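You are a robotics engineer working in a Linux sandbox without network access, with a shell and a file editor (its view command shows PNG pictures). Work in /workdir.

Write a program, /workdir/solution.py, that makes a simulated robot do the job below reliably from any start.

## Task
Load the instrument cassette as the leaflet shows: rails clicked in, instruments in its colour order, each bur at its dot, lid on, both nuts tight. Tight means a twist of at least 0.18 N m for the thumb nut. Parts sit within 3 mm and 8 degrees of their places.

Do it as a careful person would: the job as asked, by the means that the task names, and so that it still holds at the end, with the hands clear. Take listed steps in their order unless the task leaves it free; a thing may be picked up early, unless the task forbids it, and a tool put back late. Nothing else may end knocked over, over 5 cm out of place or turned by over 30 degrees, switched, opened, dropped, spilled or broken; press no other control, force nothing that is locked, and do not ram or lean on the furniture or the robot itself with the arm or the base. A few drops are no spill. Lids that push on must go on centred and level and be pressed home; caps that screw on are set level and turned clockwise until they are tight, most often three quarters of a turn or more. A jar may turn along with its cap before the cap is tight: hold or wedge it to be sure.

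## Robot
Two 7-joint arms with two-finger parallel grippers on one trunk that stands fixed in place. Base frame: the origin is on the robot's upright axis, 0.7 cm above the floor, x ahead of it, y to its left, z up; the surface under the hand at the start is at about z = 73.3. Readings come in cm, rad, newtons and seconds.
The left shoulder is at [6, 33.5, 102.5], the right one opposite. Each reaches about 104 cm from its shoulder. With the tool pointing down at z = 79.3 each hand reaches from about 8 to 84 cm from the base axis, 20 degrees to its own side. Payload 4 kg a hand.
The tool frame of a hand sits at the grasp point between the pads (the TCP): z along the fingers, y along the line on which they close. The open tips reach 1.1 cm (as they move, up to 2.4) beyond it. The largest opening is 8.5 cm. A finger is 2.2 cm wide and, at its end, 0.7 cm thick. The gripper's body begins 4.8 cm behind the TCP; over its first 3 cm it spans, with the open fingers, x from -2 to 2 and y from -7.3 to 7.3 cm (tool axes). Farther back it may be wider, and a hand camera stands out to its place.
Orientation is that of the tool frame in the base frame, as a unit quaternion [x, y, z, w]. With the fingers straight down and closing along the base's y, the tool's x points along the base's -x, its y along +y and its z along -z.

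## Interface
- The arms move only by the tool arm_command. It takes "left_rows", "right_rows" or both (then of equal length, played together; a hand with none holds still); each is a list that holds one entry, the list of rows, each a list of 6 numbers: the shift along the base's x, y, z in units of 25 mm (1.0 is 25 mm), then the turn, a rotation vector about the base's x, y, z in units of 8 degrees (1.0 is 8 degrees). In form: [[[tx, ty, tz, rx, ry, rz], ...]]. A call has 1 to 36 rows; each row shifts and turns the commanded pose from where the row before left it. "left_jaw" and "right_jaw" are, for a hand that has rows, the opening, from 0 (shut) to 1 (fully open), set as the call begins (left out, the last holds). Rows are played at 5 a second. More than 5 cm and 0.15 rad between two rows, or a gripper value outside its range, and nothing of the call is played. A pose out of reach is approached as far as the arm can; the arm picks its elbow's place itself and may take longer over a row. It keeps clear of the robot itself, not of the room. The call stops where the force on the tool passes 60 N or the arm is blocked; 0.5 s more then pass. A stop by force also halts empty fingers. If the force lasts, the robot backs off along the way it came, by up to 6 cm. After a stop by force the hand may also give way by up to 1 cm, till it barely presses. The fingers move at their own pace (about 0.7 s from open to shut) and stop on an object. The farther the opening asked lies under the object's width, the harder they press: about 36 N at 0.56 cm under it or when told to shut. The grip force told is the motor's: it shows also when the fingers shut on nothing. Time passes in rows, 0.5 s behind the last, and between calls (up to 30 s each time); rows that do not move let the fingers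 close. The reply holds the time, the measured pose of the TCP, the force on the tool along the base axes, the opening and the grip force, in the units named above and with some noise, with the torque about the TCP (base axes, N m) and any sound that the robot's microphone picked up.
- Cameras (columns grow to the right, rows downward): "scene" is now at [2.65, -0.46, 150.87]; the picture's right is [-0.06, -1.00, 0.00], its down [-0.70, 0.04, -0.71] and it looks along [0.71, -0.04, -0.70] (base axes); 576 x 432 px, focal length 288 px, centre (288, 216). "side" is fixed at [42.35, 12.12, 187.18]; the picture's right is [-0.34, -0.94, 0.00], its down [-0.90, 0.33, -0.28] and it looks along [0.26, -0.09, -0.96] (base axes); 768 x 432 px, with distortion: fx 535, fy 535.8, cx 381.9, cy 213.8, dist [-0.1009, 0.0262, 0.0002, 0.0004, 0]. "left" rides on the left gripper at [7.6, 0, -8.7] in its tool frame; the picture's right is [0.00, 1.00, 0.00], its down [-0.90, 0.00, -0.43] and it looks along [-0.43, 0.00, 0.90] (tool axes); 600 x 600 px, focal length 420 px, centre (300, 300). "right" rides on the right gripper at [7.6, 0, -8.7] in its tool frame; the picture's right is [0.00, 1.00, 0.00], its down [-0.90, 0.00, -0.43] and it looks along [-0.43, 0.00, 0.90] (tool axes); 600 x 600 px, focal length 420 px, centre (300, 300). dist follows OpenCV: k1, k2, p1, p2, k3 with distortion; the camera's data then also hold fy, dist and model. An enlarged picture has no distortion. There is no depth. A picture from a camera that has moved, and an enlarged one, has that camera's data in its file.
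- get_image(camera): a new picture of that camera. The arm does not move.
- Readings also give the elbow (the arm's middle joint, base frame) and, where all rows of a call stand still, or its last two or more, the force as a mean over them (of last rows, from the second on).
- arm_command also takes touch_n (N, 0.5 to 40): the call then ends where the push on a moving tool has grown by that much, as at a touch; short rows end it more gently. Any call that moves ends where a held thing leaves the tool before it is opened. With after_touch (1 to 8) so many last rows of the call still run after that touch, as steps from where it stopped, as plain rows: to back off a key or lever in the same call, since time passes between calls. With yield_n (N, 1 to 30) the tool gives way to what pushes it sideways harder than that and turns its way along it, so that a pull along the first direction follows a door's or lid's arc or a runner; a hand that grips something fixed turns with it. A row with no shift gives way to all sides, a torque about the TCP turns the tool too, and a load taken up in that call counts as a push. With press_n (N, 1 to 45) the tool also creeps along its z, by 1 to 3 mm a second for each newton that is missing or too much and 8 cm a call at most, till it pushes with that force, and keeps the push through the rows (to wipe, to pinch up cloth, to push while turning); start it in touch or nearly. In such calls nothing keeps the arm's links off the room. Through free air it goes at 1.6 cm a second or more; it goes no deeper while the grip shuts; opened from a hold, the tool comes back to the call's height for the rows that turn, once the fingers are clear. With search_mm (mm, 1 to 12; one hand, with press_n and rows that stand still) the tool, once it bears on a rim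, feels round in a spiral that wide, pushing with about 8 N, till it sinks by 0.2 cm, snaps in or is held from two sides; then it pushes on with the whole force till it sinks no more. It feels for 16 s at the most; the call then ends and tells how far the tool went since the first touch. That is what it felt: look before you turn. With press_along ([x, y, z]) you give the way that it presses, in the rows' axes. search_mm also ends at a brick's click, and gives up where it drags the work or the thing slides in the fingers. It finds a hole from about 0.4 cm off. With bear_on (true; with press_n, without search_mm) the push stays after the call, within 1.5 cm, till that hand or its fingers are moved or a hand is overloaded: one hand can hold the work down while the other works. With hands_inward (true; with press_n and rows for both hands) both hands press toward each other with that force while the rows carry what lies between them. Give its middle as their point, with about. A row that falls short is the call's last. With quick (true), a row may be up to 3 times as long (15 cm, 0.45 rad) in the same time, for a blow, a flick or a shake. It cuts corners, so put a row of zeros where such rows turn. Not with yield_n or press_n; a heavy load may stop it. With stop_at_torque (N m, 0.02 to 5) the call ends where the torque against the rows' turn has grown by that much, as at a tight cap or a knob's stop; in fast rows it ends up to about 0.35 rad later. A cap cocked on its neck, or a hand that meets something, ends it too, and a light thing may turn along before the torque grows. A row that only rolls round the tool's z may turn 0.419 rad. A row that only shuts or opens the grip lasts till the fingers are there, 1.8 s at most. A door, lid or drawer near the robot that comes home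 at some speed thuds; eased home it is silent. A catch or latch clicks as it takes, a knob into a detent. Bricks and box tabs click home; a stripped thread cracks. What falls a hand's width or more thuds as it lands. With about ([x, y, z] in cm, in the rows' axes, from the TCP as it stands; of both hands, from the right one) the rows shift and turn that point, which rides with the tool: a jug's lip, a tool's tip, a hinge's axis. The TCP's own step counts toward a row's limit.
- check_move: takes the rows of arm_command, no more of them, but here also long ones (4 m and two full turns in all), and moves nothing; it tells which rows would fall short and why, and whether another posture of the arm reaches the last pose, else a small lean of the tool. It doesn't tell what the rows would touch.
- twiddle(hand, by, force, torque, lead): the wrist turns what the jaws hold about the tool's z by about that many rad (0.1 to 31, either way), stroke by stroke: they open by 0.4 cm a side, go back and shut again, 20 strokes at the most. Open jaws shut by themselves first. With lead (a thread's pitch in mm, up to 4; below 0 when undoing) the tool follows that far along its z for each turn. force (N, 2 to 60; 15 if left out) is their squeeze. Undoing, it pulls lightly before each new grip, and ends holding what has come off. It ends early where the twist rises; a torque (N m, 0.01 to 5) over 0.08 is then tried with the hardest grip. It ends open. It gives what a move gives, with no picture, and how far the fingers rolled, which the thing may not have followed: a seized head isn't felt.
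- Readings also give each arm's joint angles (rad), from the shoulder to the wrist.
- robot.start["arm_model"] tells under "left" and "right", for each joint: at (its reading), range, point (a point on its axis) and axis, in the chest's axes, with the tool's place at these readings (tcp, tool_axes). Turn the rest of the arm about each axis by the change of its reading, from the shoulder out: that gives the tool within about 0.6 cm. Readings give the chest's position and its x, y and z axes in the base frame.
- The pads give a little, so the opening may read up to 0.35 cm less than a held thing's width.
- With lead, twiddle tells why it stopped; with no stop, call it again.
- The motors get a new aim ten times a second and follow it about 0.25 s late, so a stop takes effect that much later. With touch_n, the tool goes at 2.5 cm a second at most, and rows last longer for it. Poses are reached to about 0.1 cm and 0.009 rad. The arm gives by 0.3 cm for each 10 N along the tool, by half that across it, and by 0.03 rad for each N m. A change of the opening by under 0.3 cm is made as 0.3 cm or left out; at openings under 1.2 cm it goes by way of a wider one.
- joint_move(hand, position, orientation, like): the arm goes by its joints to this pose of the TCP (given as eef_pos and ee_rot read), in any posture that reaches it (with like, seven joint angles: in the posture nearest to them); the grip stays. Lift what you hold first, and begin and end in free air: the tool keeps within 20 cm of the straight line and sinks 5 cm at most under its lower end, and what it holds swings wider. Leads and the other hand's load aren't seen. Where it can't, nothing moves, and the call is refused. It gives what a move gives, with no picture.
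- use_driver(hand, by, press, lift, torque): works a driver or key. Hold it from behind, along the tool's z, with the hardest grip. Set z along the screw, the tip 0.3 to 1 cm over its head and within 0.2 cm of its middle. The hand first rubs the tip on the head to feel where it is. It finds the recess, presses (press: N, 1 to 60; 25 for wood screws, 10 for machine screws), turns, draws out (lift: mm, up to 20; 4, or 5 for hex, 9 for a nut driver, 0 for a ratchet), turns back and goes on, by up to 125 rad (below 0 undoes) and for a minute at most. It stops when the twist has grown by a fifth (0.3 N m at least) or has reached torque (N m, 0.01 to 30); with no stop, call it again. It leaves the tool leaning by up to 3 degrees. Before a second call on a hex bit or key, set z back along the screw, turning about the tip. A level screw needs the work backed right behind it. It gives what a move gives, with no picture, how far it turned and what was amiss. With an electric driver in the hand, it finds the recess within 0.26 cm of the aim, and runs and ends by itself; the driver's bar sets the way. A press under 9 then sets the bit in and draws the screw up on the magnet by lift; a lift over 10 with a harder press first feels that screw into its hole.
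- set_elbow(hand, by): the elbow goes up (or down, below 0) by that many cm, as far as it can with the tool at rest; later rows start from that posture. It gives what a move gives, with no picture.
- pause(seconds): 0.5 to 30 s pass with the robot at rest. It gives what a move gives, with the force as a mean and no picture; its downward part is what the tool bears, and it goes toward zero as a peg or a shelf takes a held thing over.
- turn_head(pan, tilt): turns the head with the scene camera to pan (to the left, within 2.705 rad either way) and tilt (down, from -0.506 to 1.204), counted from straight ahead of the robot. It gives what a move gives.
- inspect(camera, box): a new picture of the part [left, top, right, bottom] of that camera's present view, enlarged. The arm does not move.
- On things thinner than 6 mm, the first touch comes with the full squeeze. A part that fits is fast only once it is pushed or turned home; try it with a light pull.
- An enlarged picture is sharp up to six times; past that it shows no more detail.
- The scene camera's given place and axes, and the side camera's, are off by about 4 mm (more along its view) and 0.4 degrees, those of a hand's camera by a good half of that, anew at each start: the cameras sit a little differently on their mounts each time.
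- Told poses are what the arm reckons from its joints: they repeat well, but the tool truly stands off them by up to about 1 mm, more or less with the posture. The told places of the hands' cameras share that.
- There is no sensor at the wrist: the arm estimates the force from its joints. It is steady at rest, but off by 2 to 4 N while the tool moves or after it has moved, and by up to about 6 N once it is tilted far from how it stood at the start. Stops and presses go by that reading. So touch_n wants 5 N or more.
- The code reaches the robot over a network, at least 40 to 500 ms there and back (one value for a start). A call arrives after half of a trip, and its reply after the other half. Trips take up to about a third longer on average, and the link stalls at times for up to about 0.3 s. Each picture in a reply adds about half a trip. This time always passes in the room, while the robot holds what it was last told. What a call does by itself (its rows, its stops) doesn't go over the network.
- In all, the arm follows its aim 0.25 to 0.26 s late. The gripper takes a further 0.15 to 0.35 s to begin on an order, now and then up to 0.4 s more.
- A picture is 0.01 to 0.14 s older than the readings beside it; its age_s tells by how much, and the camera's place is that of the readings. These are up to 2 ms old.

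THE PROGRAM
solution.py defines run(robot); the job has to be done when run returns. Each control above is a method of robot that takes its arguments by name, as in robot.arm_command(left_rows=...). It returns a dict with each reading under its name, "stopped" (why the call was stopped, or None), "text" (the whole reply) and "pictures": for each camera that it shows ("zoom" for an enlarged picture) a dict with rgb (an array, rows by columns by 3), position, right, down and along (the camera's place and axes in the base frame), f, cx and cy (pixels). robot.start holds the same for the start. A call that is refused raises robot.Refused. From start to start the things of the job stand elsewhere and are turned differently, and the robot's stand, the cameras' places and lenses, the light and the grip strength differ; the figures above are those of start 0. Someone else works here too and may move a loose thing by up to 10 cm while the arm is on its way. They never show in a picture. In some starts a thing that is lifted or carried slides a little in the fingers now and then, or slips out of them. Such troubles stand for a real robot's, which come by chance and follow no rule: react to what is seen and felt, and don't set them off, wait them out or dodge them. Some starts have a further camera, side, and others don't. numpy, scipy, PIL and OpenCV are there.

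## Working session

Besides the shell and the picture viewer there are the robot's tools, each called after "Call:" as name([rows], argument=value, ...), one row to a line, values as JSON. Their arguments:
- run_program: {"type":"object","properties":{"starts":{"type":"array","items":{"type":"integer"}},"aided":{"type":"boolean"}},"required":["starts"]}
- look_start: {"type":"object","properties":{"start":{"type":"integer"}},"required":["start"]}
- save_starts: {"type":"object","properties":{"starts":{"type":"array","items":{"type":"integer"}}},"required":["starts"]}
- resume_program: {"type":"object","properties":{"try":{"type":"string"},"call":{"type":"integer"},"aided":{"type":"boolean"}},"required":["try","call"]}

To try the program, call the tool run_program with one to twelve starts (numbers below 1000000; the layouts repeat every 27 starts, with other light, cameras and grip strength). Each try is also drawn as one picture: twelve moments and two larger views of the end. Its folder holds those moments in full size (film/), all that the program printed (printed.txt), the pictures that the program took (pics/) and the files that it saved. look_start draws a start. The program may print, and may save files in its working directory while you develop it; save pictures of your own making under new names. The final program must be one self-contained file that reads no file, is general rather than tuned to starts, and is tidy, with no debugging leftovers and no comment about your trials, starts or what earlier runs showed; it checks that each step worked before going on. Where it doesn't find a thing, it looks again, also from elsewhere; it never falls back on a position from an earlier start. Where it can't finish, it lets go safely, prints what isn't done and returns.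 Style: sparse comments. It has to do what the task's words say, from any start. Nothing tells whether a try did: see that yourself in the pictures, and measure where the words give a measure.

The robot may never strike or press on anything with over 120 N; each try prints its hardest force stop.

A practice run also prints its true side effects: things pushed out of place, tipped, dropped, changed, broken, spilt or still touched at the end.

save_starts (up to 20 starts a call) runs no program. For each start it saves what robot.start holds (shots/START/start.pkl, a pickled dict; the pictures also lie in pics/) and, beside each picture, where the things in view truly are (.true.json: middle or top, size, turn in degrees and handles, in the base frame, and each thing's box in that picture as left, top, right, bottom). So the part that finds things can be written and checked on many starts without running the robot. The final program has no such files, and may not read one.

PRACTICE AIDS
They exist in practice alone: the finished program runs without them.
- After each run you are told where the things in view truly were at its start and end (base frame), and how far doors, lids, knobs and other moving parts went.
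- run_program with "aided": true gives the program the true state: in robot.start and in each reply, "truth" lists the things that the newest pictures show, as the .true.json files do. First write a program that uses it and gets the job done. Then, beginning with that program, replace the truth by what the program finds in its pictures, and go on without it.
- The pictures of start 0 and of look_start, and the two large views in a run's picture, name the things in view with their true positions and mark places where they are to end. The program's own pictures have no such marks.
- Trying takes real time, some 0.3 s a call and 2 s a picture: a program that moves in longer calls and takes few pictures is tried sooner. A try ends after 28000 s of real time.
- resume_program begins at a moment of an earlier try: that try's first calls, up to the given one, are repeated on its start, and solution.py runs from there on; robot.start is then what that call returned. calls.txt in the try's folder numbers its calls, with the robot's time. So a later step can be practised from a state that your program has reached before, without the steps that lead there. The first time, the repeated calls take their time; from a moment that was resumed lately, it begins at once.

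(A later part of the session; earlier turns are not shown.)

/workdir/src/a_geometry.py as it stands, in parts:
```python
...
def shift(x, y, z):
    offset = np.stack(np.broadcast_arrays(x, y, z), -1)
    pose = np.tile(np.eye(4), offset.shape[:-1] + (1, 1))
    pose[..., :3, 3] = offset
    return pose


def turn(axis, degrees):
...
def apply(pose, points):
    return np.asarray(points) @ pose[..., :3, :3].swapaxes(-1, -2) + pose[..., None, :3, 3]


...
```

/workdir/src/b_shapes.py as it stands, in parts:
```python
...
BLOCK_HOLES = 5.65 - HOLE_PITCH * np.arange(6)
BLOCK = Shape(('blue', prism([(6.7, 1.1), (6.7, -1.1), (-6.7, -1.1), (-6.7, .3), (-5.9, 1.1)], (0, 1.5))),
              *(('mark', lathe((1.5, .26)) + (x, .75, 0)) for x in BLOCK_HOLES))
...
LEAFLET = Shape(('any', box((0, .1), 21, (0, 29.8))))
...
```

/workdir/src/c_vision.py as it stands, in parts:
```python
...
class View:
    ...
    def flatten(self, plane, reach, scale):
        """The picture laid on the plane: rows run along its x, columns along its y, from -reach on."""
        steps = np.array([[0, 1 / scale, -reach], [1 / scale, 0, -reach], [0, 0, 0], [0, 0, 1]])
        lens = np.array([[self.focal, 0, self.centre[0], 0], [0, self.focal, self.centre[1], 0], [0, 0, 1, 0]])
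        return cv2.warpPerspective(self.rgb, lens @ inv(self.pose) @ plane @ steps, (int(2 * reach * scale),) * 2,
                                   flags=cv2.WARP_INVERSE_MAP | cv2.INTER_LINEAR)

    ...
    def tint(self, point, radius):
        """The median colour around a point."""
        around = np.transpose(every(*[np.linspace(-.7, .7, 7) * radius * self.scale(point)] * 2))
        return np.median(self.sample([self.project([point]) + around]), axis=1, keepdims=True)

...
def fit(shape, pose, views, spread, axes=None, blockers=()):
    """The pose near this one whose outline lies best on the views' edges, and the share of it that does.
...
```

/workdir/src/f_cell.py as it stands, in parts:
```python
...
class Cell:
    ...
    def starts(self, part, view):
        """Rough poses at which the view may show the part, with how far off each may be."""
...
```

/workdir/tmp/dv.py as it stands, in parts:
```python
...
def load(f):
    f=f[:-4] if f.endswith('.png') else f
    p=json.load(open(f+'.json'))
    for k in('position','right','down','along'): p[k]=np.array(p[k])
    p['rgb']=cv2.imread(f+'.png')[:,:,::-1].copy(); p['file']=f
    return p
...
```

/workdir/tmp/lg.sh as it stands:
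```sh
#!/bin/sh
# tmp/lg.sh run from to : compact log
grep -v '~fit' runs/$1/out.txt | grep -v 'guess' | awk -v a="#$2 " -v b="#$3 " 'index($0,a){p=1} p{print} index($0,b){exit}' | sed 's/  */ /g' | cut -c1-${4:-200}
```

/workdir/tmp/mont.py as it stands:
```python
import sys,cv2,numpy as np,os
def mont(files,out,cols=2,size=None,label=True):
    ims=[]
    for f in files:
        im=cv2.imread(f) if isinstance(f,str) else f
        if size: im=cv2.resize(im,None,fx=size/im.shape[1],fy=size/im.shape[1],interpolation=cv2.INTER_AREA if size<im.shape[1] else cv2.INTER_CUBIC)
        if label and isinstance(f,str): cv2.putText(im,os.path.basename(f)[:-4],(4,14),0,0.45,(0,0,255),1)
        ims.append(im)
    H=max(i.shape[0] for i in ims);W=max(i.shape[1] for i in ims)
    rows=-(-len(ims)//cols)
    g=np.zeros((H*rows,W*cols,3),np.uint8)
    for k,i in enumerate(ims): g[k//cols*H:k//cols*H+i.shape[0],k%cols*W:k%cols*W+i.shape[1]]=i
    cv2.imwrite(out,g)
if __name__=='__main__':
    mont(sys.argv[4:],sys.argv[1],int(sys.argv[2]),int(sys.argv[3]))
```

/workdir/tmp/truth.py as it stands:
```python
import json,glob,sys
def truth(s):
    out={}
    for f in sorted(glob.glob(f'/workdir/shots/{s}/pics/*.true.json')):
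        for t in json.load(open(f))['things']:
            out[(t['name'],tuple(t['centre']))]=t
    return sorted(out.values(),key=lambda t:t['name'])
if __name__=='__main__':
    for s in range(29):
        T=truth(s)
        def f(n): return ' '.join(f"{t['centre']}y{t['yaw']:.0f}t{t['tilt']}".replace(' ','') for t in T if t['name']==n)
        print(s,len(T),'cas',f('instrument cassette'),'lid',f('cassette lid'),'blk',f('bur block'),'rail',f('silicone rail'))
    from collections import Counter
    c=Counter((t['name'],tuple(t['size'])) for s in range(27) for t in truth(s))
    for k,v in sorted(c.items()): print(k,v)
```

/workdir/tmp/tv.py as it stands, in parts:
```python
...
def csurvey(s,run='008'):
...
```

```bash
cd /workdir && tmp/lg.sh 009_start15 30 999 170 | grep -v 'rows=2 ' | awk '/^ h /{h=$2; next} /^ rel/{print "   h" h, $0, F; next} /^ #/{ if (match($0,/F \[[^]]*\]/)) F=substr($0,RSTART,RLENGTH); if ($0 ~ /jaw|stop|touch|reach|sound/) print; next} {print}' | grep -v 'take\|locate\|examine' | head -120; echo ----; tmp/lg.sh 009_start2 19 45 250; grep -i 'click\|sound\|thud' runs/009_start2/out.txt | cut -c1-300
```

```text
 #30 66s r rows=18 jaw=1.00 [57.19 -8.29 90.17] F [ 1. -0.3 -0.6] w 8.53 0.0
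 grid103 V15 <64.28 3.91 73.94 |0.2 -0.2 -7.5> d<0.04 -0.11 -0.04 |0.2 -0.2 0.0>
 #35 86s r rows=36 jaw=1.00 [51.59 -4.17 88.35] F [-2.3 -0.7 -1.3] w 8.53 0.1
 #36 88s r rows=6 jaw=1.00 [52.18 0.26 90.2 ] F [-1.3 -2.8 -3.3] w 8.53 0.2
 grid104 V17 <64.24 4.07 73.97 |0.1 -0.3 -7.5> d<-0.06 0.15 0.03 |0.1 -0.3 0.1>
 inhand -0.00 0.00 0.00 |0.0 0.0 -0.0 [38.05 47.92 98.51] [([38.0, 48.0, 98.3], -65.0, 0, [97.4, 99.2]), ([65.6, 36.9, 75.4], -9.0, 0, [74.5, 76.3])]
   h  rel -0.75 -0.20 0.67 |0.3 0.4 0.2 F [-8.2 8.9 14.5]
   h0.3  rel -0.65 -0.24 0.67 |0.2 0.3 0.3 F [-8.8 8.9 15.5]
   h0.23  rel -0.56 -0.24 0.53 |0.3 0.7 0.5 F [-8.8 8.9 15.5]
   h0.15  rel -0.51 -0.23 0.55 |0.2 0.5 0.5 F [-8.8 8.9 15.5]
   h0.08  rel -0.48 -0.24 0.54 |0.1 0.4 0.4 F [-8.8 8.9 15.5]
   h0.0  rel -0.45 -0.25 0.53 |0.1 0.0 0.4 F [-8.8 8.9 15.5]
   h-0.2  rel -0.31 -0.24 0.45 |0.2 -0.5 0.4 F [-3.8 8.6 19. ]
   h-0.4  rel -0.26 -0.11 0.03 |0.3 -0.8 0.1 F [-2.7 9.9 16.2]
   h-0.6  rel -0.23 -0.10 0.02 |0.1 -0.4 0.1 F [-3.2 8.5 20.1]
   h-0.8  rel -0.05 -0.19 -0.06 |0.1 -0.8 -0.2 F [-1.9 8.3 21.3]
   h-1.0  rel -0.05 -0.19 -0.07 |0.1 -0.8 -0.2 F [ 0. 9.5 23.4]
 #66 163s l rows=3 jaw=0.19 [61.94 0.03 77.32] F [-0.5 -0.7 0.1] w 1.59 0.1
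 seated 0.07 -0.19 -0.10 |2.0 -0.8 -0.0 [62.08 0.17 75.34] [([61.9, -0.1, 75.3], -98.0, 0, [74.4, 76.2]), ([65.6, 36.9, 75.4], -9.0, 0, [74.5, 76.3])]
 #70 171s l rows=11 jaw=1.00 [61.78 32.94 87.3 ] F [ 2. -1.3 -0.4] w 8.53 0.0
 loc [65.6 36.81 75.49] [([61.9, -0.1, 75.3], -98.0, 0, [74.4, 76.2]), ([65.6, 36.9, 75.4], -9.0, 0, [74.5, 76.3])]
 Plan(left c0.0 w1.2 g<0.00 0.00 2.85 |180.0 0.0 0.0> t<65.62 36.81 77.43 |-179.3 0.2 81.7> to<63.13 8.10 77.29 |180.0 0.0 -7.5>)
 #74 178s l rows=9 jaw=0.41 [65.56 36.67 80. ] F [ 0. -1.7 -0.2] w 3.52 0.0
 #76 180s l rows=4 jaw=0.26 [65.59 36.64 79.21] F [-1.3 -1. 0.5] w 2.24 0.1
 #77 182s l rows=9 touch_n=8 [65.55 36.67 77.46] F [-2. -3.3 -0.9] w 2.24 0.0
 #78 184s l rows=3 jaw=0.00 [65.57 36.67 77.5 ] F [-0.8 -2.6 -1.3] w 1.16 37.9
 #81 190s r rows=5 jaw=1.00 [53.25 8.05 90.12] F [-0.3 -0.6 -2.2] w 8.53 0.0
 grid124 V24 <64.03 3.81 73.95 |0.1 -0.3 -7.6> d<-0.24 -0.13 0.01 |0.1 -0.3 -0.1>
 #85 204s r rows=36 jaw=1.00 [ 58.47 -12.04 91.55] F [-0.6 -0.6 -0.6] w 8.53 0.0
 #86 206s r rows=5 jaw=1.00 [60.47 -7.21 93. ] F [ 1. -0.3 -2.2] w 8.53 0.0
 grid125 V26 <64.12 3.64 73.92 |0.1 -0.1 -7.6> d<0.11 -0.16 -0.03 |0.1 -0.1 0.0>
 inhand -0.06 0.19 0.23 |0.8 -0.3 -0.2 [63.03 8.13 77.39] [([61.9, -0.1, 75.3], -98.0, 0, [74.4, 76.2]), ([63.1, 8.0, 77.2], -98.0, 1, [76.2, 78.1])]
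   h-1.0  rel -0.07 -0.16 0.64 |0.1 -0.1 -0.2 F [ 1.5 -0.8 -0.6]
   h0.3  rel -0.01 -0.18 0.41 |0.1 -0.1 -0.2 F [-1.4 -0.6 0.4]
   h0.23  rel -0.04 -0.16 0.33 |0.1 -0.1 -0.2 F [-1.4 -0.6 0.4]
   h0.15  rel -0.02 -0.10 0.18 |0.2 -0.1 -0.0 F [-1.4 -0.6 0.4]
   h0.08  rel -0.01 -0.11 0.20 |0.2 -0.1 -0.2 F [-1.4 -0.6 0.4]
   h0.0  rel -0.00 -0.09 0.15 |0.1 -0.1 -0.0 F [-1.4 -0.6 0.4]
   h-0.2  rel 0.02 -0.09 0.13 |0.2 -0.1 -0.0 F [-1.2 0. 4.7]
   h-0.4  rel 0.03 -0.09 0.12 |0.1 -0.2 -0.0 F [-2.5 -0.4 7.8]
   h-0.6  rel 0.03 -0.09 0.12 |0.1 -0.2 -0.0 F [-3.9 0.4 10.9]
   h-0.8  rel 0.04 -0.09 0.10 |0.2 -0.3 -0.0 F [-5.2 1.1 13.9]
   h-1.0  rel 0.00 -0.09 -0.01 |0.2 -0.4 -0.0 F [-4.6 2.4 16.4]
 #111 239s l rows=3 jaw=0.19 [62.75 7.8 77.18] F [ 0. -1. 0.] w 1.59 0.1
 seated 0.00 -0.02 -0.02 |1.7 -0.2 0.1 [62.89 8. 75.35] [([61.9, -0.1, 75.3], -98.0, 0, [74.4, 76.2]), ([62.9, 7.8, 75.1], -98.0, 0, [74.2, 76.0])]
 #115 248s r rows=14 jaw=1.00 [ 53.94 -40.57 87.39] F [ 0.4 -0.1 -1.4] w 8.53 0.1
 loc [ 59.19 -40.45 75.33] [([59.2, -40.5, 75.3], -6.0, 0, [74.5, 76.0])]
 Plan(right c0.2 w2.2 g<-0.41 -0.00 3.28 |180.0 10.0 180.0> t<59.63 -40.47 77.85 |179.3 10.4 -6.4> to<69.67 2.24 77.73 |-180.0 10.0 -97.6>)
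 #119 254s r rows=8 jaw=0.41 [ 59.66 -40.5 80.35] F [-0.4 -1.5 -2.1] w 3.52 0.1
 #121 257s r rows=4 jaw=0.38 [ 59.71 -40.54 79.71] F [-1.2 -1.6 -0.9] w 3.25 0.0
 #122 259s r rows=9 touch_n=8 [ 59.73 -40.54 77.91] F [-1.8 0.1 -1.1] w 3.25 0.0
 #123 262s r rows=4 jaw=0.00 [ 59.73 -40.54 77.94] F [-2.2 0.2 0. ] w 2.2 37.4
 #126 269s l rows=12 jaw=1.00 [69.77 13.1 89.52] F [-0.8 -1.7 2.3] w 8.53 0.1
 grid145 V33 <64.06 3.59 73.85 |-0.0 0.3 -7.6> d<0.05 -0.22 -0.10 |-0.0 0.3 -0.0>
 #130 278s l rows=14 jaw=1.00 [59.45 5.29 89.54] F [-0.6 -0.3 0.3] w 8.53 0.0
 grid146 V35 <64.03 3.42 73.81 |-0.4 0.1 -7.6> d<-0.00 -0.17 -0.04 |-0.4 0.1 -0.0>
 inhand -0.12 0.15 -0.04 |0.6 0.3 0.1 [69.65 2.47 77.03] [([69.7, 2.5, 77.0], -98.0, 1, [76.1, 77.8])]
   h-1.0  rel -0.07 -0.10 0.82 |-0.2 0.2 0.2 F [-1.2 -0.7 -1.5]
   h0.5  rel -0.07 -0.02 0.58 |-0.2 0.2 0.2 F [ 0.1 0.7 -1.2]
   h0.38  rel -0.08 -0.00 0.46 |-0.2 0.2 0.2 F [ 0.3 0.1 -1.3]
   h0.25  rel -0.09 -0.02 0.30 |-0.2 0.2 0.2 F [-0.2 0.3 -1.5]
   h0.12  rel -0.07 0.01 0.15 |-0.1 0.1 0.1 F [-1.3 0. -1.1]
   h0.0  rel -0.07 0.02 0.12 |-0.2 0.2 0.1 F [-1.4 0. -1. ]
   h-0.2  rel -0.05 -0.02 -0.04 |-0.1 -0.1 0.1 F [-2.2 -1.2 0.7]
   h-0.4  rel -0.05 -0.01 -0.04 |-0.1 -0.1 0.1 F [-1.6 -0.8 2.5]
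   h-0.6  rel -0.05 -0.02 -0.04 |-0.1 -0.1 0.1 F [-2.9 -1.4 6.4]
   h-0.8  rel -0.04 -0.02 -0.04 |0.0 -0.1 0.0 F [-3.9 -2.1 8.6]
   h-1.0  rel -0.03 -0.03 -0.05 |0.0 -0.1 0.0 F [-4.9 -2.6 11. ]
 #155 312s r rows=3 jaw=0.31 [69.69 2.02 77.64] F [-3.6 -0.6 -2.2] w 2.56 0.0
 seated -0.03 0.00 -0.01 |0.2 -0.1 0.3 [69.75 2.42 75.1 ] [([69.8, 2.4, 75.0], -98.0, 0, [74.2, 75.7])]
 #159 320s r rows=9 jaw=1.00 [ 64.63 -22.93 88.26] F [-0.8 0.2 -1.6] w 8.53 0.1
 loc [ 60.98 -26.74 75.88] [([60.8, -26.8, 75.7], -96.0, 0, [75.2, 76.2])]
 Plan(right c0.0 w1.0 g<0.00 0.00 2.00 |180.0 0.0 0.0> t<60.98 -26.74 77.88 |180.0 0.2 83.5> to<57.92 4.41 77.50 |180.0 0.0 82.4>)
 #163 330s r rows=32 jaw=0.41 [ 61.03 -26.8 80.39] F [ 0.3 -1. -0.9] w 3.52 0.0
 #165 332s r rows=4 jaw=0.24 [ 60.96 -26.9 79.63] F [ 0.6 -0.5 0.5] w 2.0 0.0
 #166 335s r rows=9 touch_n=8 [ 60.99 -26.9 77.86] F [ 0.1 0.1 -0.1] w 2.0 0.0
 #167 337s r rows=3 jaw=0.00 [ 60.98 -26.9 77.85] F [ 0. 0.1 -0.1] w 1.0 38.0
 #170 344s l rows=9 jaw=1.00 [48.36 6.78 90.84] F [-1.2 0.9 2. ] w 8.53 0.1
 grid152 V42 <64.02 3.39 73.79 |-0.4 0.1 -7.6> d<-0.01 -0.20 -0.06 |-0.4 0.1 0.0>
 #172 346s r rows=16 [61.25 -6.41 84.51] F [-2. -1.2 0.2] w 0.0 29.5 stopped in row 8 (right hand): the held thing left the tool; the commanded pose is now the measured o
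 #173 348s l rows=3 jaw=1.00 [48.35 6.8 90.84] F [-1.5 1.6 2.4] w 8.53 0.0
 #175 351s r rows=3 jaw=0.06 [61.23 -6.4 84.54] F [-1.5 -1.3 0.2] w 0.6 0.0
 #177 356s r rows=9 jaw=1.00 [ 55.19 -31.3 87.42] F [-0.8 -1.1 -1.8] w 8.53 0.0
 loc [ 56.94 -26.39 75.86] [([56.9, -26.3, 75.7], -96.0, 0, [75.2, 76.2])]
 Plan(right c0.1 w1.0 g<-0.00 0.00 2.00 |180.0 0.0 0.0> t<56.94 -26.38 77.86 |180.0 0.3 83.6> to<66.81 3.02 77.44 |180.0 0.0 82.4>)
 #181 361s r rows=7 jaw=0.41 [ 56.92 -26.37 80.33] F [-0.7 0.9 -1.5] w 3.56 0.0
 #183 363s r rows=4 jaw=0.24 [ 56.9 -26.35 79.68] F [-0.6 0.7 -0.6] w 2.04 0.1
 #184 366s r rows=9 touch_n=8 [ 56.93 -26.37 77.85] F [-0.7 0.4 -2.1] w 2.04 0.1
 #185 368s r rows=3 jaw=0.00 [ 56.93 -26.37 77.87] F [-0.6 0.2 -2. ] w 1.0 37.7
 #188 375s l rows=12 jaw=1.00 [54.58 4.48 88.54] F [-2.4 1.2 1. ] w 8.53 0.1
 grid156 V46 <64.02 3.44 73.76 |-0.3 0.1 -7.6> d<-0.01 0.05 -0.03 |-0.3 0.1 0.0>
 #194 397s l rows=27 jaw=1.00 [57.24 0.32 90.77] F [-0.8 1.2 -0.9] w 8.53 0.0
 grid157 V48 <64.09 3.57 73.83 |-0.2 -0.2 -7.4> d<0.06 0.14 0.06 |-0.2 -0.2 0.2>
 Traceback (most recent call last):
 File "solution.py", line 1279, in run
 try: f(robot)
 ~^^^^^^^
 File "solution.py", line 1343, in run
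 try: place(j,part)
 ~~~~~^^^^^^^^
 File "solution.py", line 1324, in place
 fix=watch(c,arm,part,G(max(part.entry+.7,1.8)))
 File "solution.py", line 1312, in watch
 else: X,q=fit(part.shape,P,views,(.2,.15,.2,2,5,2),arm.tool@shift(0,0,2))
 ~~~^^^^^^^^^^^^^^^^^^^^^^^^^^^^^^^^^^^^^^^^^^^^^^^^^^^^^^^^^^^^
 File "solution.py", line 1249, in fit
 r = _fit(shape, pose, views, spread, axes, blockers)
 File "solution.py", line 357, in fit
 seen = [(view, *view.outline(shape, motion(best) @ pose, blockers)) for view in views]
 ~~~~~~~~~~~~^^^^^^^^^^^^^^^^^^^^^^^^^^^^^^^^^^^^^^
 File "solution.py", line 316, in outline
 unit(steps[np.searchsorted(run, ticks, 'right') - 1])[:, ::-1] * (1, -1),
 ~~~~~^^^^^^^^^^^^^^^^^^^^^^^^^^^^^^^^^^^^^^^^^^
IndexError: index 30 is out of bounds for axis 0 with size 30

----
 #19 47s l rows=9 jaw=1.00 [50.71 38.29 87.59] F [0.3 1. 0.3] w 8.53 0.0
 #21 50s l rows=6 [61.71 38.31 87.54] F [ 0.4 1. -0.1] w 8.53 0.1
 < examine True 8.7s
 loc [55.78 36.92 75.43] [([46.6, 38.6, 74.8], -179.0, 93, [73.6, 76.0]), ([55.8, 36.9, 75.3], 0.0, 0, [74.4, 76.2])]
 Plan(left c0.0 w1.2 g<0.00 0.00 2.85 |180.0 0.0 0.0> t<55.79 36.92 77.38 |179.6 0.2 -89.5> to<52.32 -1.43 77.12 |180.0 0.0 2.5>)
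 > take right rail Plan(left c0.0 w1.2 g<0.00 0.00 2.85 |180.0 0.0 0.0> t<55.79 36.92 77.38 |179.6 0.2 -89.5> to<52.32 -1.43 77.12 |180.0 0.0 2.5>)
 #23 55s l rows=14 jaw=0.41 [55.79 36.9 79.88] F [-0.3 0.2 -1.7] w 3.56 0.2
 #25 57s l rows=4 jaw=0.26 [55.85 36.88 79.17] F [ 1. 0.9 -1.2] w 2.23 0.0
 #26 60s l rows=9 touch_n=8 [55.8 36.97 77.37] F [-0.2 2.1 -0.4] w 2.23 0.0
 #27 62s l rows=3 jaw=0.00 [55.81 36.97 77.39] F [-0.2 2. 0. ] w 1.15 30.4
 #28 64s l rows=5 [55.81 36.95 78.94] F [ 0.9 1.5 -0.7] w 1.15 30.9
 #29 66s l rows=6 [55.84 36.91 84.76] F [ 0.8 0.9 -0.5] w 1.15 30.5
 #30 70s r rows=15 jaw=1.00 [47.38 7.08 89.96] F [-0.4 2.2 1.6] w 8.53 0.1
 grid104 V15 <53.80 2.73 73.71 |0.0 -0.0 2.5> d<-0.02 0.09 -0.06 |0.0 -0.0 -0.0>
 #32 77s r rows=23 [ 38.04 -47.97 100.51] F [0.8 0.3 2.1] w 8.53 0.0
 #33 81s l rows=19 [52.25 -1.45 79.07] F [0. 0.9 0.1] w 1.21 31.2
 #35 88s l rows=25 [ 38.05 48.03 100.55] F [ 1.5 0.2 -1.2] w 1.21 31.2
 #36 94s r rows=22 jaw=1.00 [47.38 7.11 90.02] F [-0.5 1.8 1.2] w 8.53 0.0
 grid105 V17 <53.80 2.76 73.73 |0.0 -0.0 2.5> d<0.00 0.03 0.02 |0.0 -0.0 0.0>
 inhand -0.00 0.00 0.00 |0.0 0.0 -0.0 [38.11 48.05 98.54] [([46.6, 38.6, 74.8], -179.0, 93, [73.6, 76.0]), ([38.1, 48.0, 98.4], 115.0, 0, [97.5, 99.4])]
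 #40 104s l rows=36 [40.97 38.6 96.2 ] F [ 0.3 1.4 -0.6] w 1.21 30.8
 #41 112s l rows=36 [43.29 30.84 92.61] F [ 0.5 0.3 -0.4] w 1.21 30.5
 #42 120s l rows=36 [43.29 30.83 92.61] F [ 0.6 0.3 -0.2] w 1.21 30.7
 #43 128s l rows=36 [43.29 30.83 92.61] F [ 0.7 0.2 -0.1] w 1.21 31.3
 #44 136s l rows=36 [43.29 30.83 92.61] F [ 0.6 0.4 -0.1] w 1.21 30.9
 #45 139s l rows=9 [43.29 30.84 92.61] F [ 0.7 0.3 -0.2] w 1.21 30.7
   #166 996s l rows=3 jaw=0.19 [43.29 30.83 92.62] F [-0.1  0.1  1.7] w 1.64 0.1 heard: thud
```

```bash
cd /workdir; python3 - <<'E'
import pickle
L=pickle.load(open('runs/009_start2/log.pkl','rb'))
for i in (39,40,41): print(L[i][4]['stopped'], L[i][4]['text'],'\n')
L=pickle.load(open('runs/009_start1/log.pkl','rb'))
print(L[42][4]['text'])
E
sed -n '38,44p' runs/009_start2/calls.txt | cut -c1-300
```

```text
None time: 103.6
left_eef_pos: [40.97, 38.6, 96.2]
left_ee_rot: [0.983, 0.181, 0.0, -0.001]
left_contact_force: [0.3, 1.4, -0.6]
left_ft_torque: [-0.18, 0.0, -0.03]
left_gripper_width: 1.21
left_grip_force: 30.8
left_joint angles: [-0.03, 0.204, 0.157, 1.922, -0.035, 1.018, -0.164]
left_elbow: [14.61, 33.82, 143.72]
right_eef_pos: [47.39, 7.1, 90.03]
right_ee_rot: [0.466, 0.811, -0.178, 0.305]
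right_contact_force: [-0.4, 1.7, 1.1]
right_ft_torque: [0.16, -0.06, -0.16]
right_gripper_width: 8.53
right_grip_force: 0.1
right_joint angles: [0.946, 1.066, -0.361, 0.873, 0.864, 1.745, 0.82]
right_elbow: [28.0, -3.6, 122.99]
left joints allow a turn about the tool's z of: [3.316, -3.665]
chest position: [0.02, 0.01, 102.47]
chest axes: [[1.0, 0.0, 0.0], [0.0, 1.0, 0.0], [0.0, 0.0, 1.0]]
head pan, tilt: [0.017, 0.897] 

None time: 111.7
left_eef_pos: [43.29, 30.84, 92.61]
left_ee_rot: [0.989, 0.147, 0.001, -0.002]
left_contact_force: [0.5, 0.3, -0.4]
left_ft_torque: [0.04, 0.06, -0.11]
left_gripper_width: 1.21
left_grip_force: 30.5
left_joint angles: [0.124, 0.297, 0.086, 1.929, -0.026, 0.915, -0.323]
left_elbow: [18.3, 32.01, 142.7]
right_eef_pos: [47.39, 7.1, 90.03]
right_ee_rot: [0.466, 0.811, -0.178, 0.305]
right_contact_force: [-0.6, 1.6, 1.5]
right_ft_torque: [0.2, -0.07, -0.14]
right_gripper_width: 8.53
right_grip_force: 0.0
right_joint angles: [0.946, 1.066, -0.361, 0.873, 0.864, 1.745, 0.82]
right_elbow: [28.0, -3.6, 122.99]
left joints allow a turn about the tool's z of: [1.222, -0.873]
chest position: [0.02, 0.01, 102.47]
chest axes: [[1.0, 0.0, 0.0], [0.0, 1.0, 0.0], [0.0, 0.0, 1.0]]
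head pan, tilt: [0.017, 0.897] 

None time: 119.8
left_eef_pos: [43.29, 30.83, 92.61]
left_ee_rot: [0.989, 0.147, 0.001, -0.002]
left_contact_force: [0.6, 0.3, -0.2]
left_ft_torque: [0.04, 0.07, -0.1]
left_gripper_width: 1.21
left_grip_force: 30.7
left_joint angles: [0.124, 0.297, 0.086, 1.929, -0.026, 0.915, -0.323]
left_elbow: [18.3, 32.01, 142.7]
right_eef_pos: [47.38, 7.1, 90.03]
right_ee_rot: [0.466, 0.811, -0.178, 0.305]
right_contact_force: [-0.6, 1.7, 1.3]
right_ft_torque: [0.18, -0.08, -0.15]
right_gripper_width: 8.53
right_grip_force: 0.0
right_joint angles: [0.946, 1.066, -0.361, 0.873, 0.864, 1.745, 0.82]
right_elbow: [28.0, -3.6, 122.99]
left joints allow a turn about the tool's z of: [1.222, -0.873]
chest position: [0.02, 0.01, 102.47]
chest axes: [[1.0, 0.0, 0.0], [0.0, 1.0, 0.0], [0.0, 0.0, 1.0]]
head pan, tilt: [0.017, 0.897] 

time: 120.8
left_eef_pos: [59.17, 8.82, 79.28]
left_ee_rot: [0.001, 1.0, 0.001, 0.0]
left_contact_force: [0.4, -0.8, 0.6]
left_ft_torque: [0.01, 0.18, 0.24]
left_gripper_width: 1.2
left_grip_force: 37.6
left_joint angles: [0.826, 1.019, 0.822, 1.318, -0.761, 1.127, -3.061]
left_elbow: [30.99, 7.0, 124.11]
left hand out of reach, approached as far as the arm can: row 21 (row 21: the arm would meet the other arm; short by 0.3 cm and 0.017 rad)
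right_eef_pos: [44.86, 4.71, 92.41]
right_ee_rot: [-0.33, 0.867, -0.099, 0.36]
right_contact_force: [1.2, -3.3, 1.5]
right_ft_torque: [0.52, -0.03, 0.46]
right_gripper_width: 8.51
right_grip_force: 0.0
right_joint angles: [0.724, 0.576, -0.55, 1.953, 1.464, 0.932, 1.607]
right_elbow: [23.41, -18.49, 138.01]
left joints allow a turn about the tool's z of: [6.283, 0.0]
chest position: [0.0, -0.01, 102.48]
chest axes: [[1.0, 0.0, 0.0], [0.0, 1.0, 0.0], [0.0, 0.0, 1.0]]
head pan, tilt: [0.124, 0.892]
38 94.6 s inspect
39 95.2 s inspect
40 103.6 s arm_command
41 111.7 s arm_command
42 119.8 s arm_command
43 127.9 s arm_command
44 136.0 s arm_command
```

View /workdir/runs/009_start2/film.png

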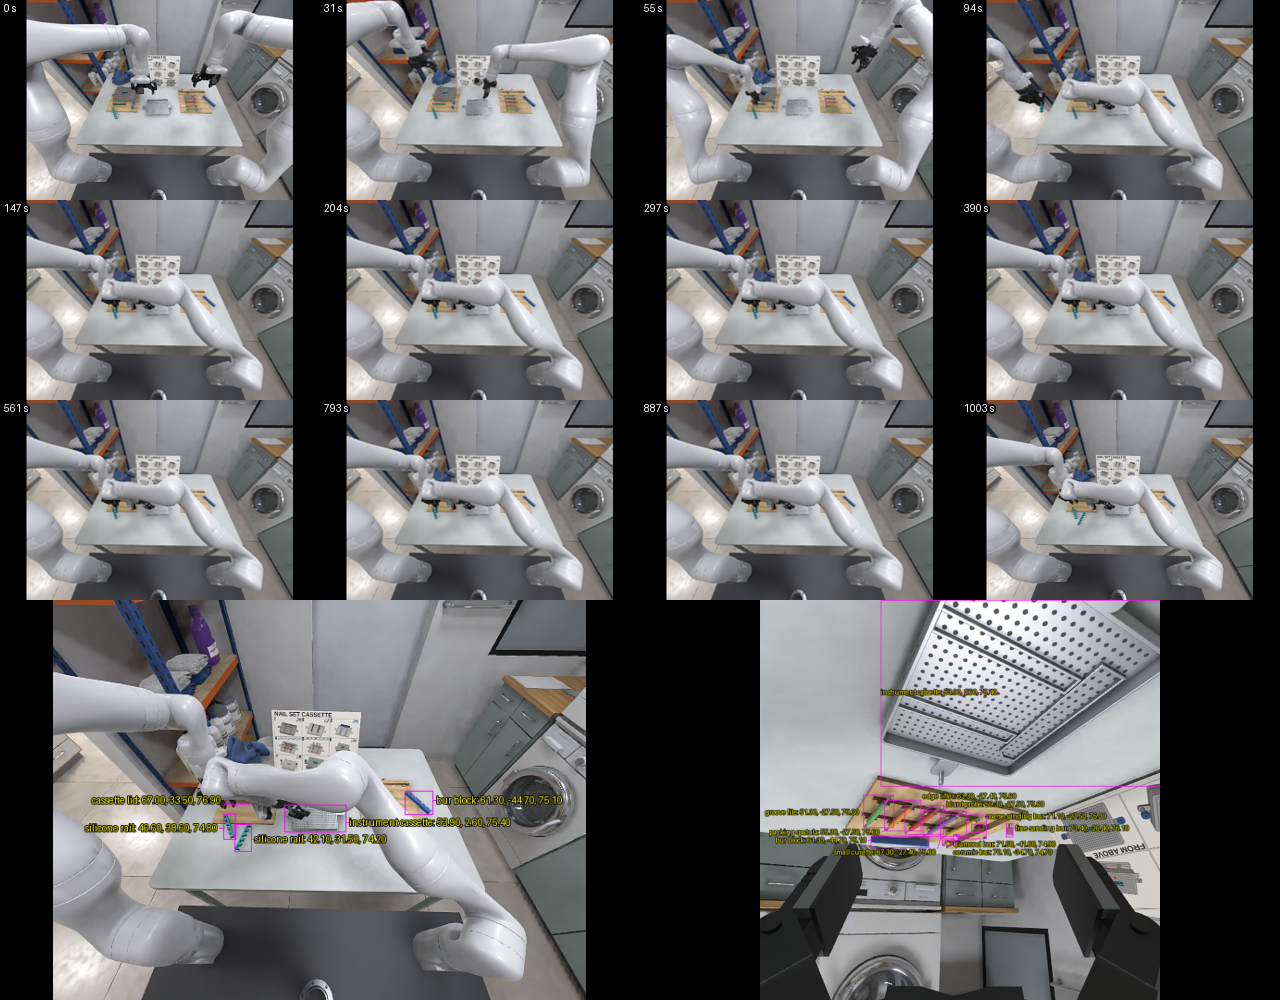

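```bash
cd /workdir && python3 - <<'E'
import pickle,numpy as np
from scipy.spatial.transform import Rotation as R
from scipy.spatial.distance import cdist
def pts(r,h):
    s=np.array([6,33*(1 if h=='left' else -1),102.5]);e=np.array(r[h+'_elbow']);t=np.array(r[h+'_eef_pos']);M=R.from_quat(r[h+'_ee_rot']).as_matrix()
    w=t-30.95*M[:,2];u=np.linspace(0,1,20)[:,None]
    return np.vstack([s+(e-s)*u,e+(w-e)*u,w+(t-w)*u])
for s,i in((2,41),(1,42),(0,174)):
    r=pickle.load(open(f'runs/009_start{s}/log.pkl','rb'))[i][4]
    d=cdist(pts(r,'left'),pts(r,'right'));print(s,d.min(),np.unravel_index(d.argmin(),d.shape))
for s in (0,15):
  L=pickle.load(open(f'runs/009_start{s}/log.pkl','rb'))
  print(sorted(set(int(cdist(pts(l[4],'left'),pts(l[4],'right')).min()) for l in L)))
E
ls runs/009_start0/pics/*.png | tr '\n' ' ' | sed 's#runs/009_start0/pics/##g'
```

```text
2 8.474708593503163 (np.int64(46), np.int64(39))
1 10.918252078007415 (np.int64(16), np.int64(39))
0 8.424749993985277 (np.int64(37), np.int64(13))
[8, 9, 10, 12, 13, 14, 15, 18, 19, 23, 26, 28, 30, 31, 33, 37, 39, 44, 45, 47, 48, 50, 55, 56, 58, 59, 60, 62, 64, 66]
[7, 9, 11, 12, 15, 18, 20, 26, 27, 28, 29, 30, 31, 32, 34, 35, 38, 39, 40, 41, 43, 44, 46, 49, 50, 53, 54, 57, 59, 60, 61, 62, 65, 66]
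000_left.png 000_right.png 000_scene.png 000_side.png 005_scene.png 006_zoom.png 008_left.png 009_zoom.png 010_zoom.png 013_left.png 016_right.png 017_zoom.png 018_zoom.png 020_right.png 021_zoom.png 022_zoom.png 025_zoom.png 028_zoom.png 030_zoom.png 040_zoom.png 042_zoom.png 048_zoom.png 049_zoom.png 050_zoom.png 089_zoom.png 092_zoom.png 094_zoom.png 096_zoom.png 104_zoom.png 107_zoom.png 111_zoom.png 112_zoom.png 113_zoom.png 140_zoom.png 143_zoom.png 145_zoom.png 147_zoom.png 155_zoom.png 159_zoom.png 161_zoom.png 162_zoom.png 163_zoom.png 190_zoom.png 192_zoom.png 194_zoom.png 196_zoom.png 204_zoom.png 207_zoom.png 
```

```bash
cd /workdir && P=runs/009_start0/pics; python3 tmp/mont.py tmp/m.png 4 400 $P/096_zoom.png $P/107_zoom.png $P/112_zoom.png $P/113_zoom.png $P/140_zoom.png $P/162_zoom.png $P/163_zoom.png $P/190_zoom.png $P/196_zoom.png $P/204_zoom.png $P/207_zoom.png $P/089_zoom.png
```

```text
(no output)
```

View /workdir/tmp/m.png

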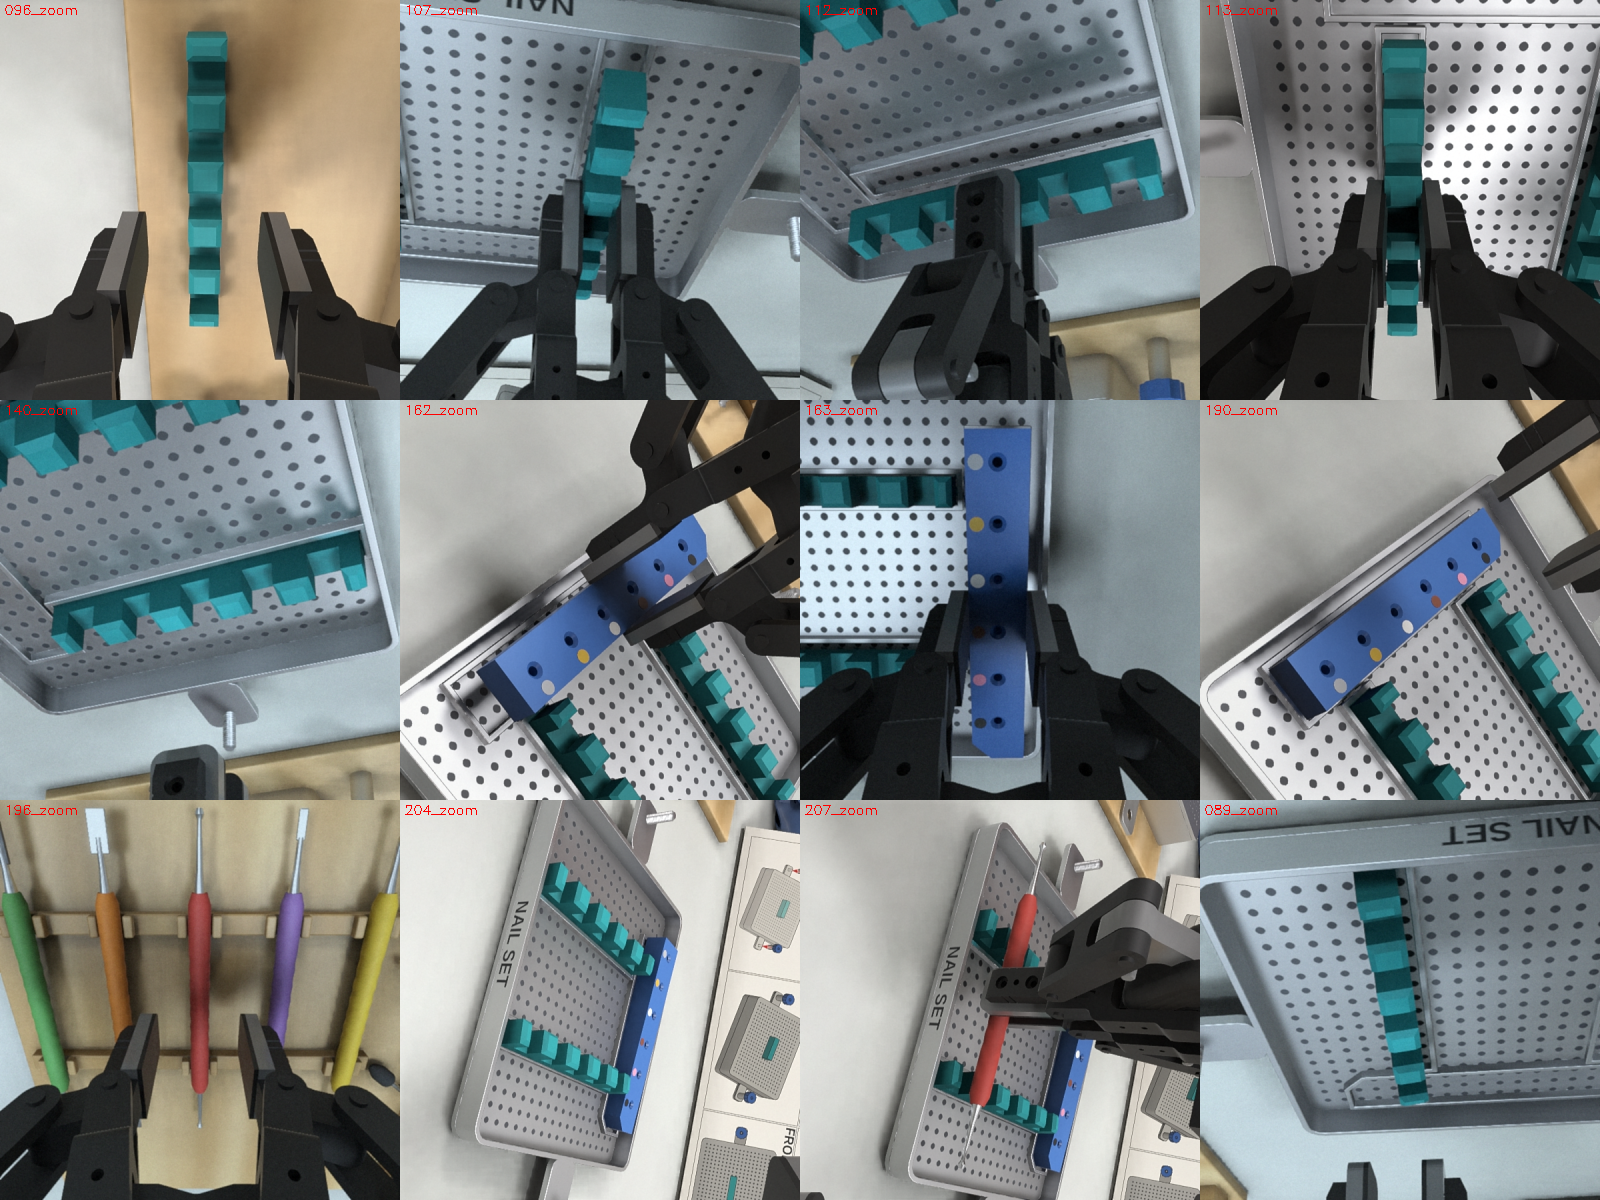

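```bash
cd /workdir
cat > tmp/t7.py <<'E'
exec(open('/workdir/tmp/tv.py').read())
ims=[]
for s in (0,2,14,18,22,26):
    P,G=csurvey(s)
    v=[p for p in P if p['tag']=='leaflet'][0]['v']
    foot=shift(*G[:3,3]+(24,0,.3))
    L=max([fit(LEAFLET,foot@shift(0,y,0)@turn('y',30),[v],(4,5,.1,0,1.5,6),foot) for y in(-5,0,5,10)],key=lambda r:r[1])[0]
    panel=L@shift(0,13.5,13)@turn('y',90)
    flat=v.flatten(panel,6,16); flat/=np.percentile(flat,80,axis=(0,1)).astype('f')
    hsv=cv2.cvtColor(flat,cv2.COLOR_RGB2HSV)
    ims.append(cv2.resize(np.uint8(np.clip(flat*220,0,255))[:,:,::-1],None,fx=2.5,fy=2.5))
    m=hsv[...,1]>.25
    print(s,np.histogram(((hsv[...,0]+20)%360-20)[m],bins=np.arange(-20,341,10))[0])
    for p in P:
        if 'block' in p['tag']:
            v=p['v'];t=[t for t in truth(s) if t['name']=='bur block'][0]
            X,q=max([fit(BLOCK,shift(*t['centre'])@turn('z',t['yaw']+a)@shift(0,0,-.75),[v],(.3,.3,.6,12,4,2)) for a in(0,180)],key=lambda r:r[1])
            o=[]
            for x in BLOCK_HOLES:
                d,b=[v.tint(q_,.2).ravel() for q_ in apply(X,[(x,.75,1.5),(x,-.7,1.5)])]
                o.append(' '.join(f'{a:.2f}' for a in d/b[2]))
            print('  ',round(q,2),b.round(2),' | '.join(o))
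mont(ims,'/workdir/tmp/m.png',3)
E
python3 tmp/t7.py
```

```text
0 [ 13  15 591 106 502  37 296 115  13   3   3   2   8 167  72  20   0   0   0   0   0   0   0   0   0   0   0  35 173  29   5   3   2   4   8  13]
   1.0 [0.44 0.61 0.92] 0.92 0.93 0.97 | 1.03 0.89 0.52 | 1.15 1.14 1.15 | 0.74 0.54 0.50 | 1.18 0.82 0.97 | 0.41 0.41 0.42
   0.98 [0.42 0.63 0.98] 0.95 0.95 1.00 | 1.09 0.92 0.43 | 1.17 1.18 1.18 | 0.74 0.49 0.42 | 1.15 0.84 1.00 | 0.34 0.34 0.36
2 [ 11  67 476 116 416  28 298  64  10   1   0   5   6 108  75  27   9   0   0   0   0   0   0  86 133   0   9  62 157  15   5   3   4   5   7  11]
   1.0 [0.71 0.81 1.04] 0.93 0.94 0.98 | 1.09 0.91 0.46 | 1.29 1.27 1.29 | 0.73 0.54 0.50 | 1.14 0.82 0.95 | 0.52 0.52 0.54
   0.87 [0.35 0.55 0.91] 0.92 0.93 0.99 | 1.10 0.91 0.41 | 1.29 1.28 1.29 | 0.69 0.41 0.34 | 1.25 0.82 1.00 | 0.27 0.27 0.28
14 [ 11  23 499 101 424  32 280  80   9   0   1   3   7 102  73  31   5   0   0   0   0   0   0 155  38   0   8  70 135  11   2   4   4   3   9  11]
   0.79 [0.39 0.59 0.96] 0.57 0.71 1.01 | 0.73 0.76 0.85 | 1.29 1.26 1.28 | 0.76 0.51 0.45 | 1.23 0.84 1.00 | 0.33 0.33 0.34
   0.8 [0.49 0.62 0.88] 0.51 0.66 0.98 | 0.87 0.82 0.71 | 1.19 1.17 1.18 | 0.74 0.53 0.48 | 1.18 0.84 0.99 | 0.49 0.48 0.50
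18 [ 11  76 460 102 402  30 288  66   7   0   2   3   5  76 109  30  12   1   0   0   0   0   0 119  87   0  12  63 176  13   5   3   5   3   7   9]
   1.0 [0.55 0.71 1.03] 0.92 0.92 0.96 | 1.07 0.90 0.51 | 1.27 1.24 1.24 | 0.77 0.58 0.56 | 1.16 0.83 0.97 | 0.48 0.47 0.49
   0.98 [0.4  0.56 0.87] 0.95 0.95 1.00 | 1.12 0.92 0.42 | 1.33 1.31 1.31 | 0.70 0.45 0.39 | 1.30 0.86 1.03 | 0.40 0.40 0.41
22 [ 12  16 490 120 417  33 297  67   7   2   1   3   7 103  69  31   9   0   0   0   0   0   0 154  60   0  12  67 133  12   6   2   3   5   9  12]
   0.8 [0.37 0.57 0.93] 0.91 0.92 0.96 | 1.06 0.90 0.53 | 1.27 1.26 1.27 | 0.72 0.50 0.44 | 1.29 0.85 1.03 | 0.31 0.31 0.32
   0.99 [0.46 0.58 0.83] 0.94 0.95 0.99 | 1.10 0.92 0.47 | 1.33 1.31 1.32 | 0.80 0.56 0.51 | 1.32 0.91 1.07 | 0.49 0.49 0.51
26 [ 14 105 462  95 439  33 286  83  13   0   2   4   6 112  89  29  12   0   0   0   0   0   0  99 108   0  10  70 170  14   3   4   3   5  10   8]
   1.0 [0.68 0.81 1.08] 0.97 0.98 1.01 | 1.15 0.96 0.50 | 1.27 1.25 1.24 | 0.76 0.58 0.54 | 1.15 0.83 0.96 | 0.53 0.53 0.55
   0.97 [0.38 0.6  0.97] 0.94 0.95 0.99 | 1.10 0.92 0.44 | 1.29 1.27 1.23 | 0.72 0.47 0.40 | 1.24 0.82 0.99 | 0.31 0.31 0.32
```

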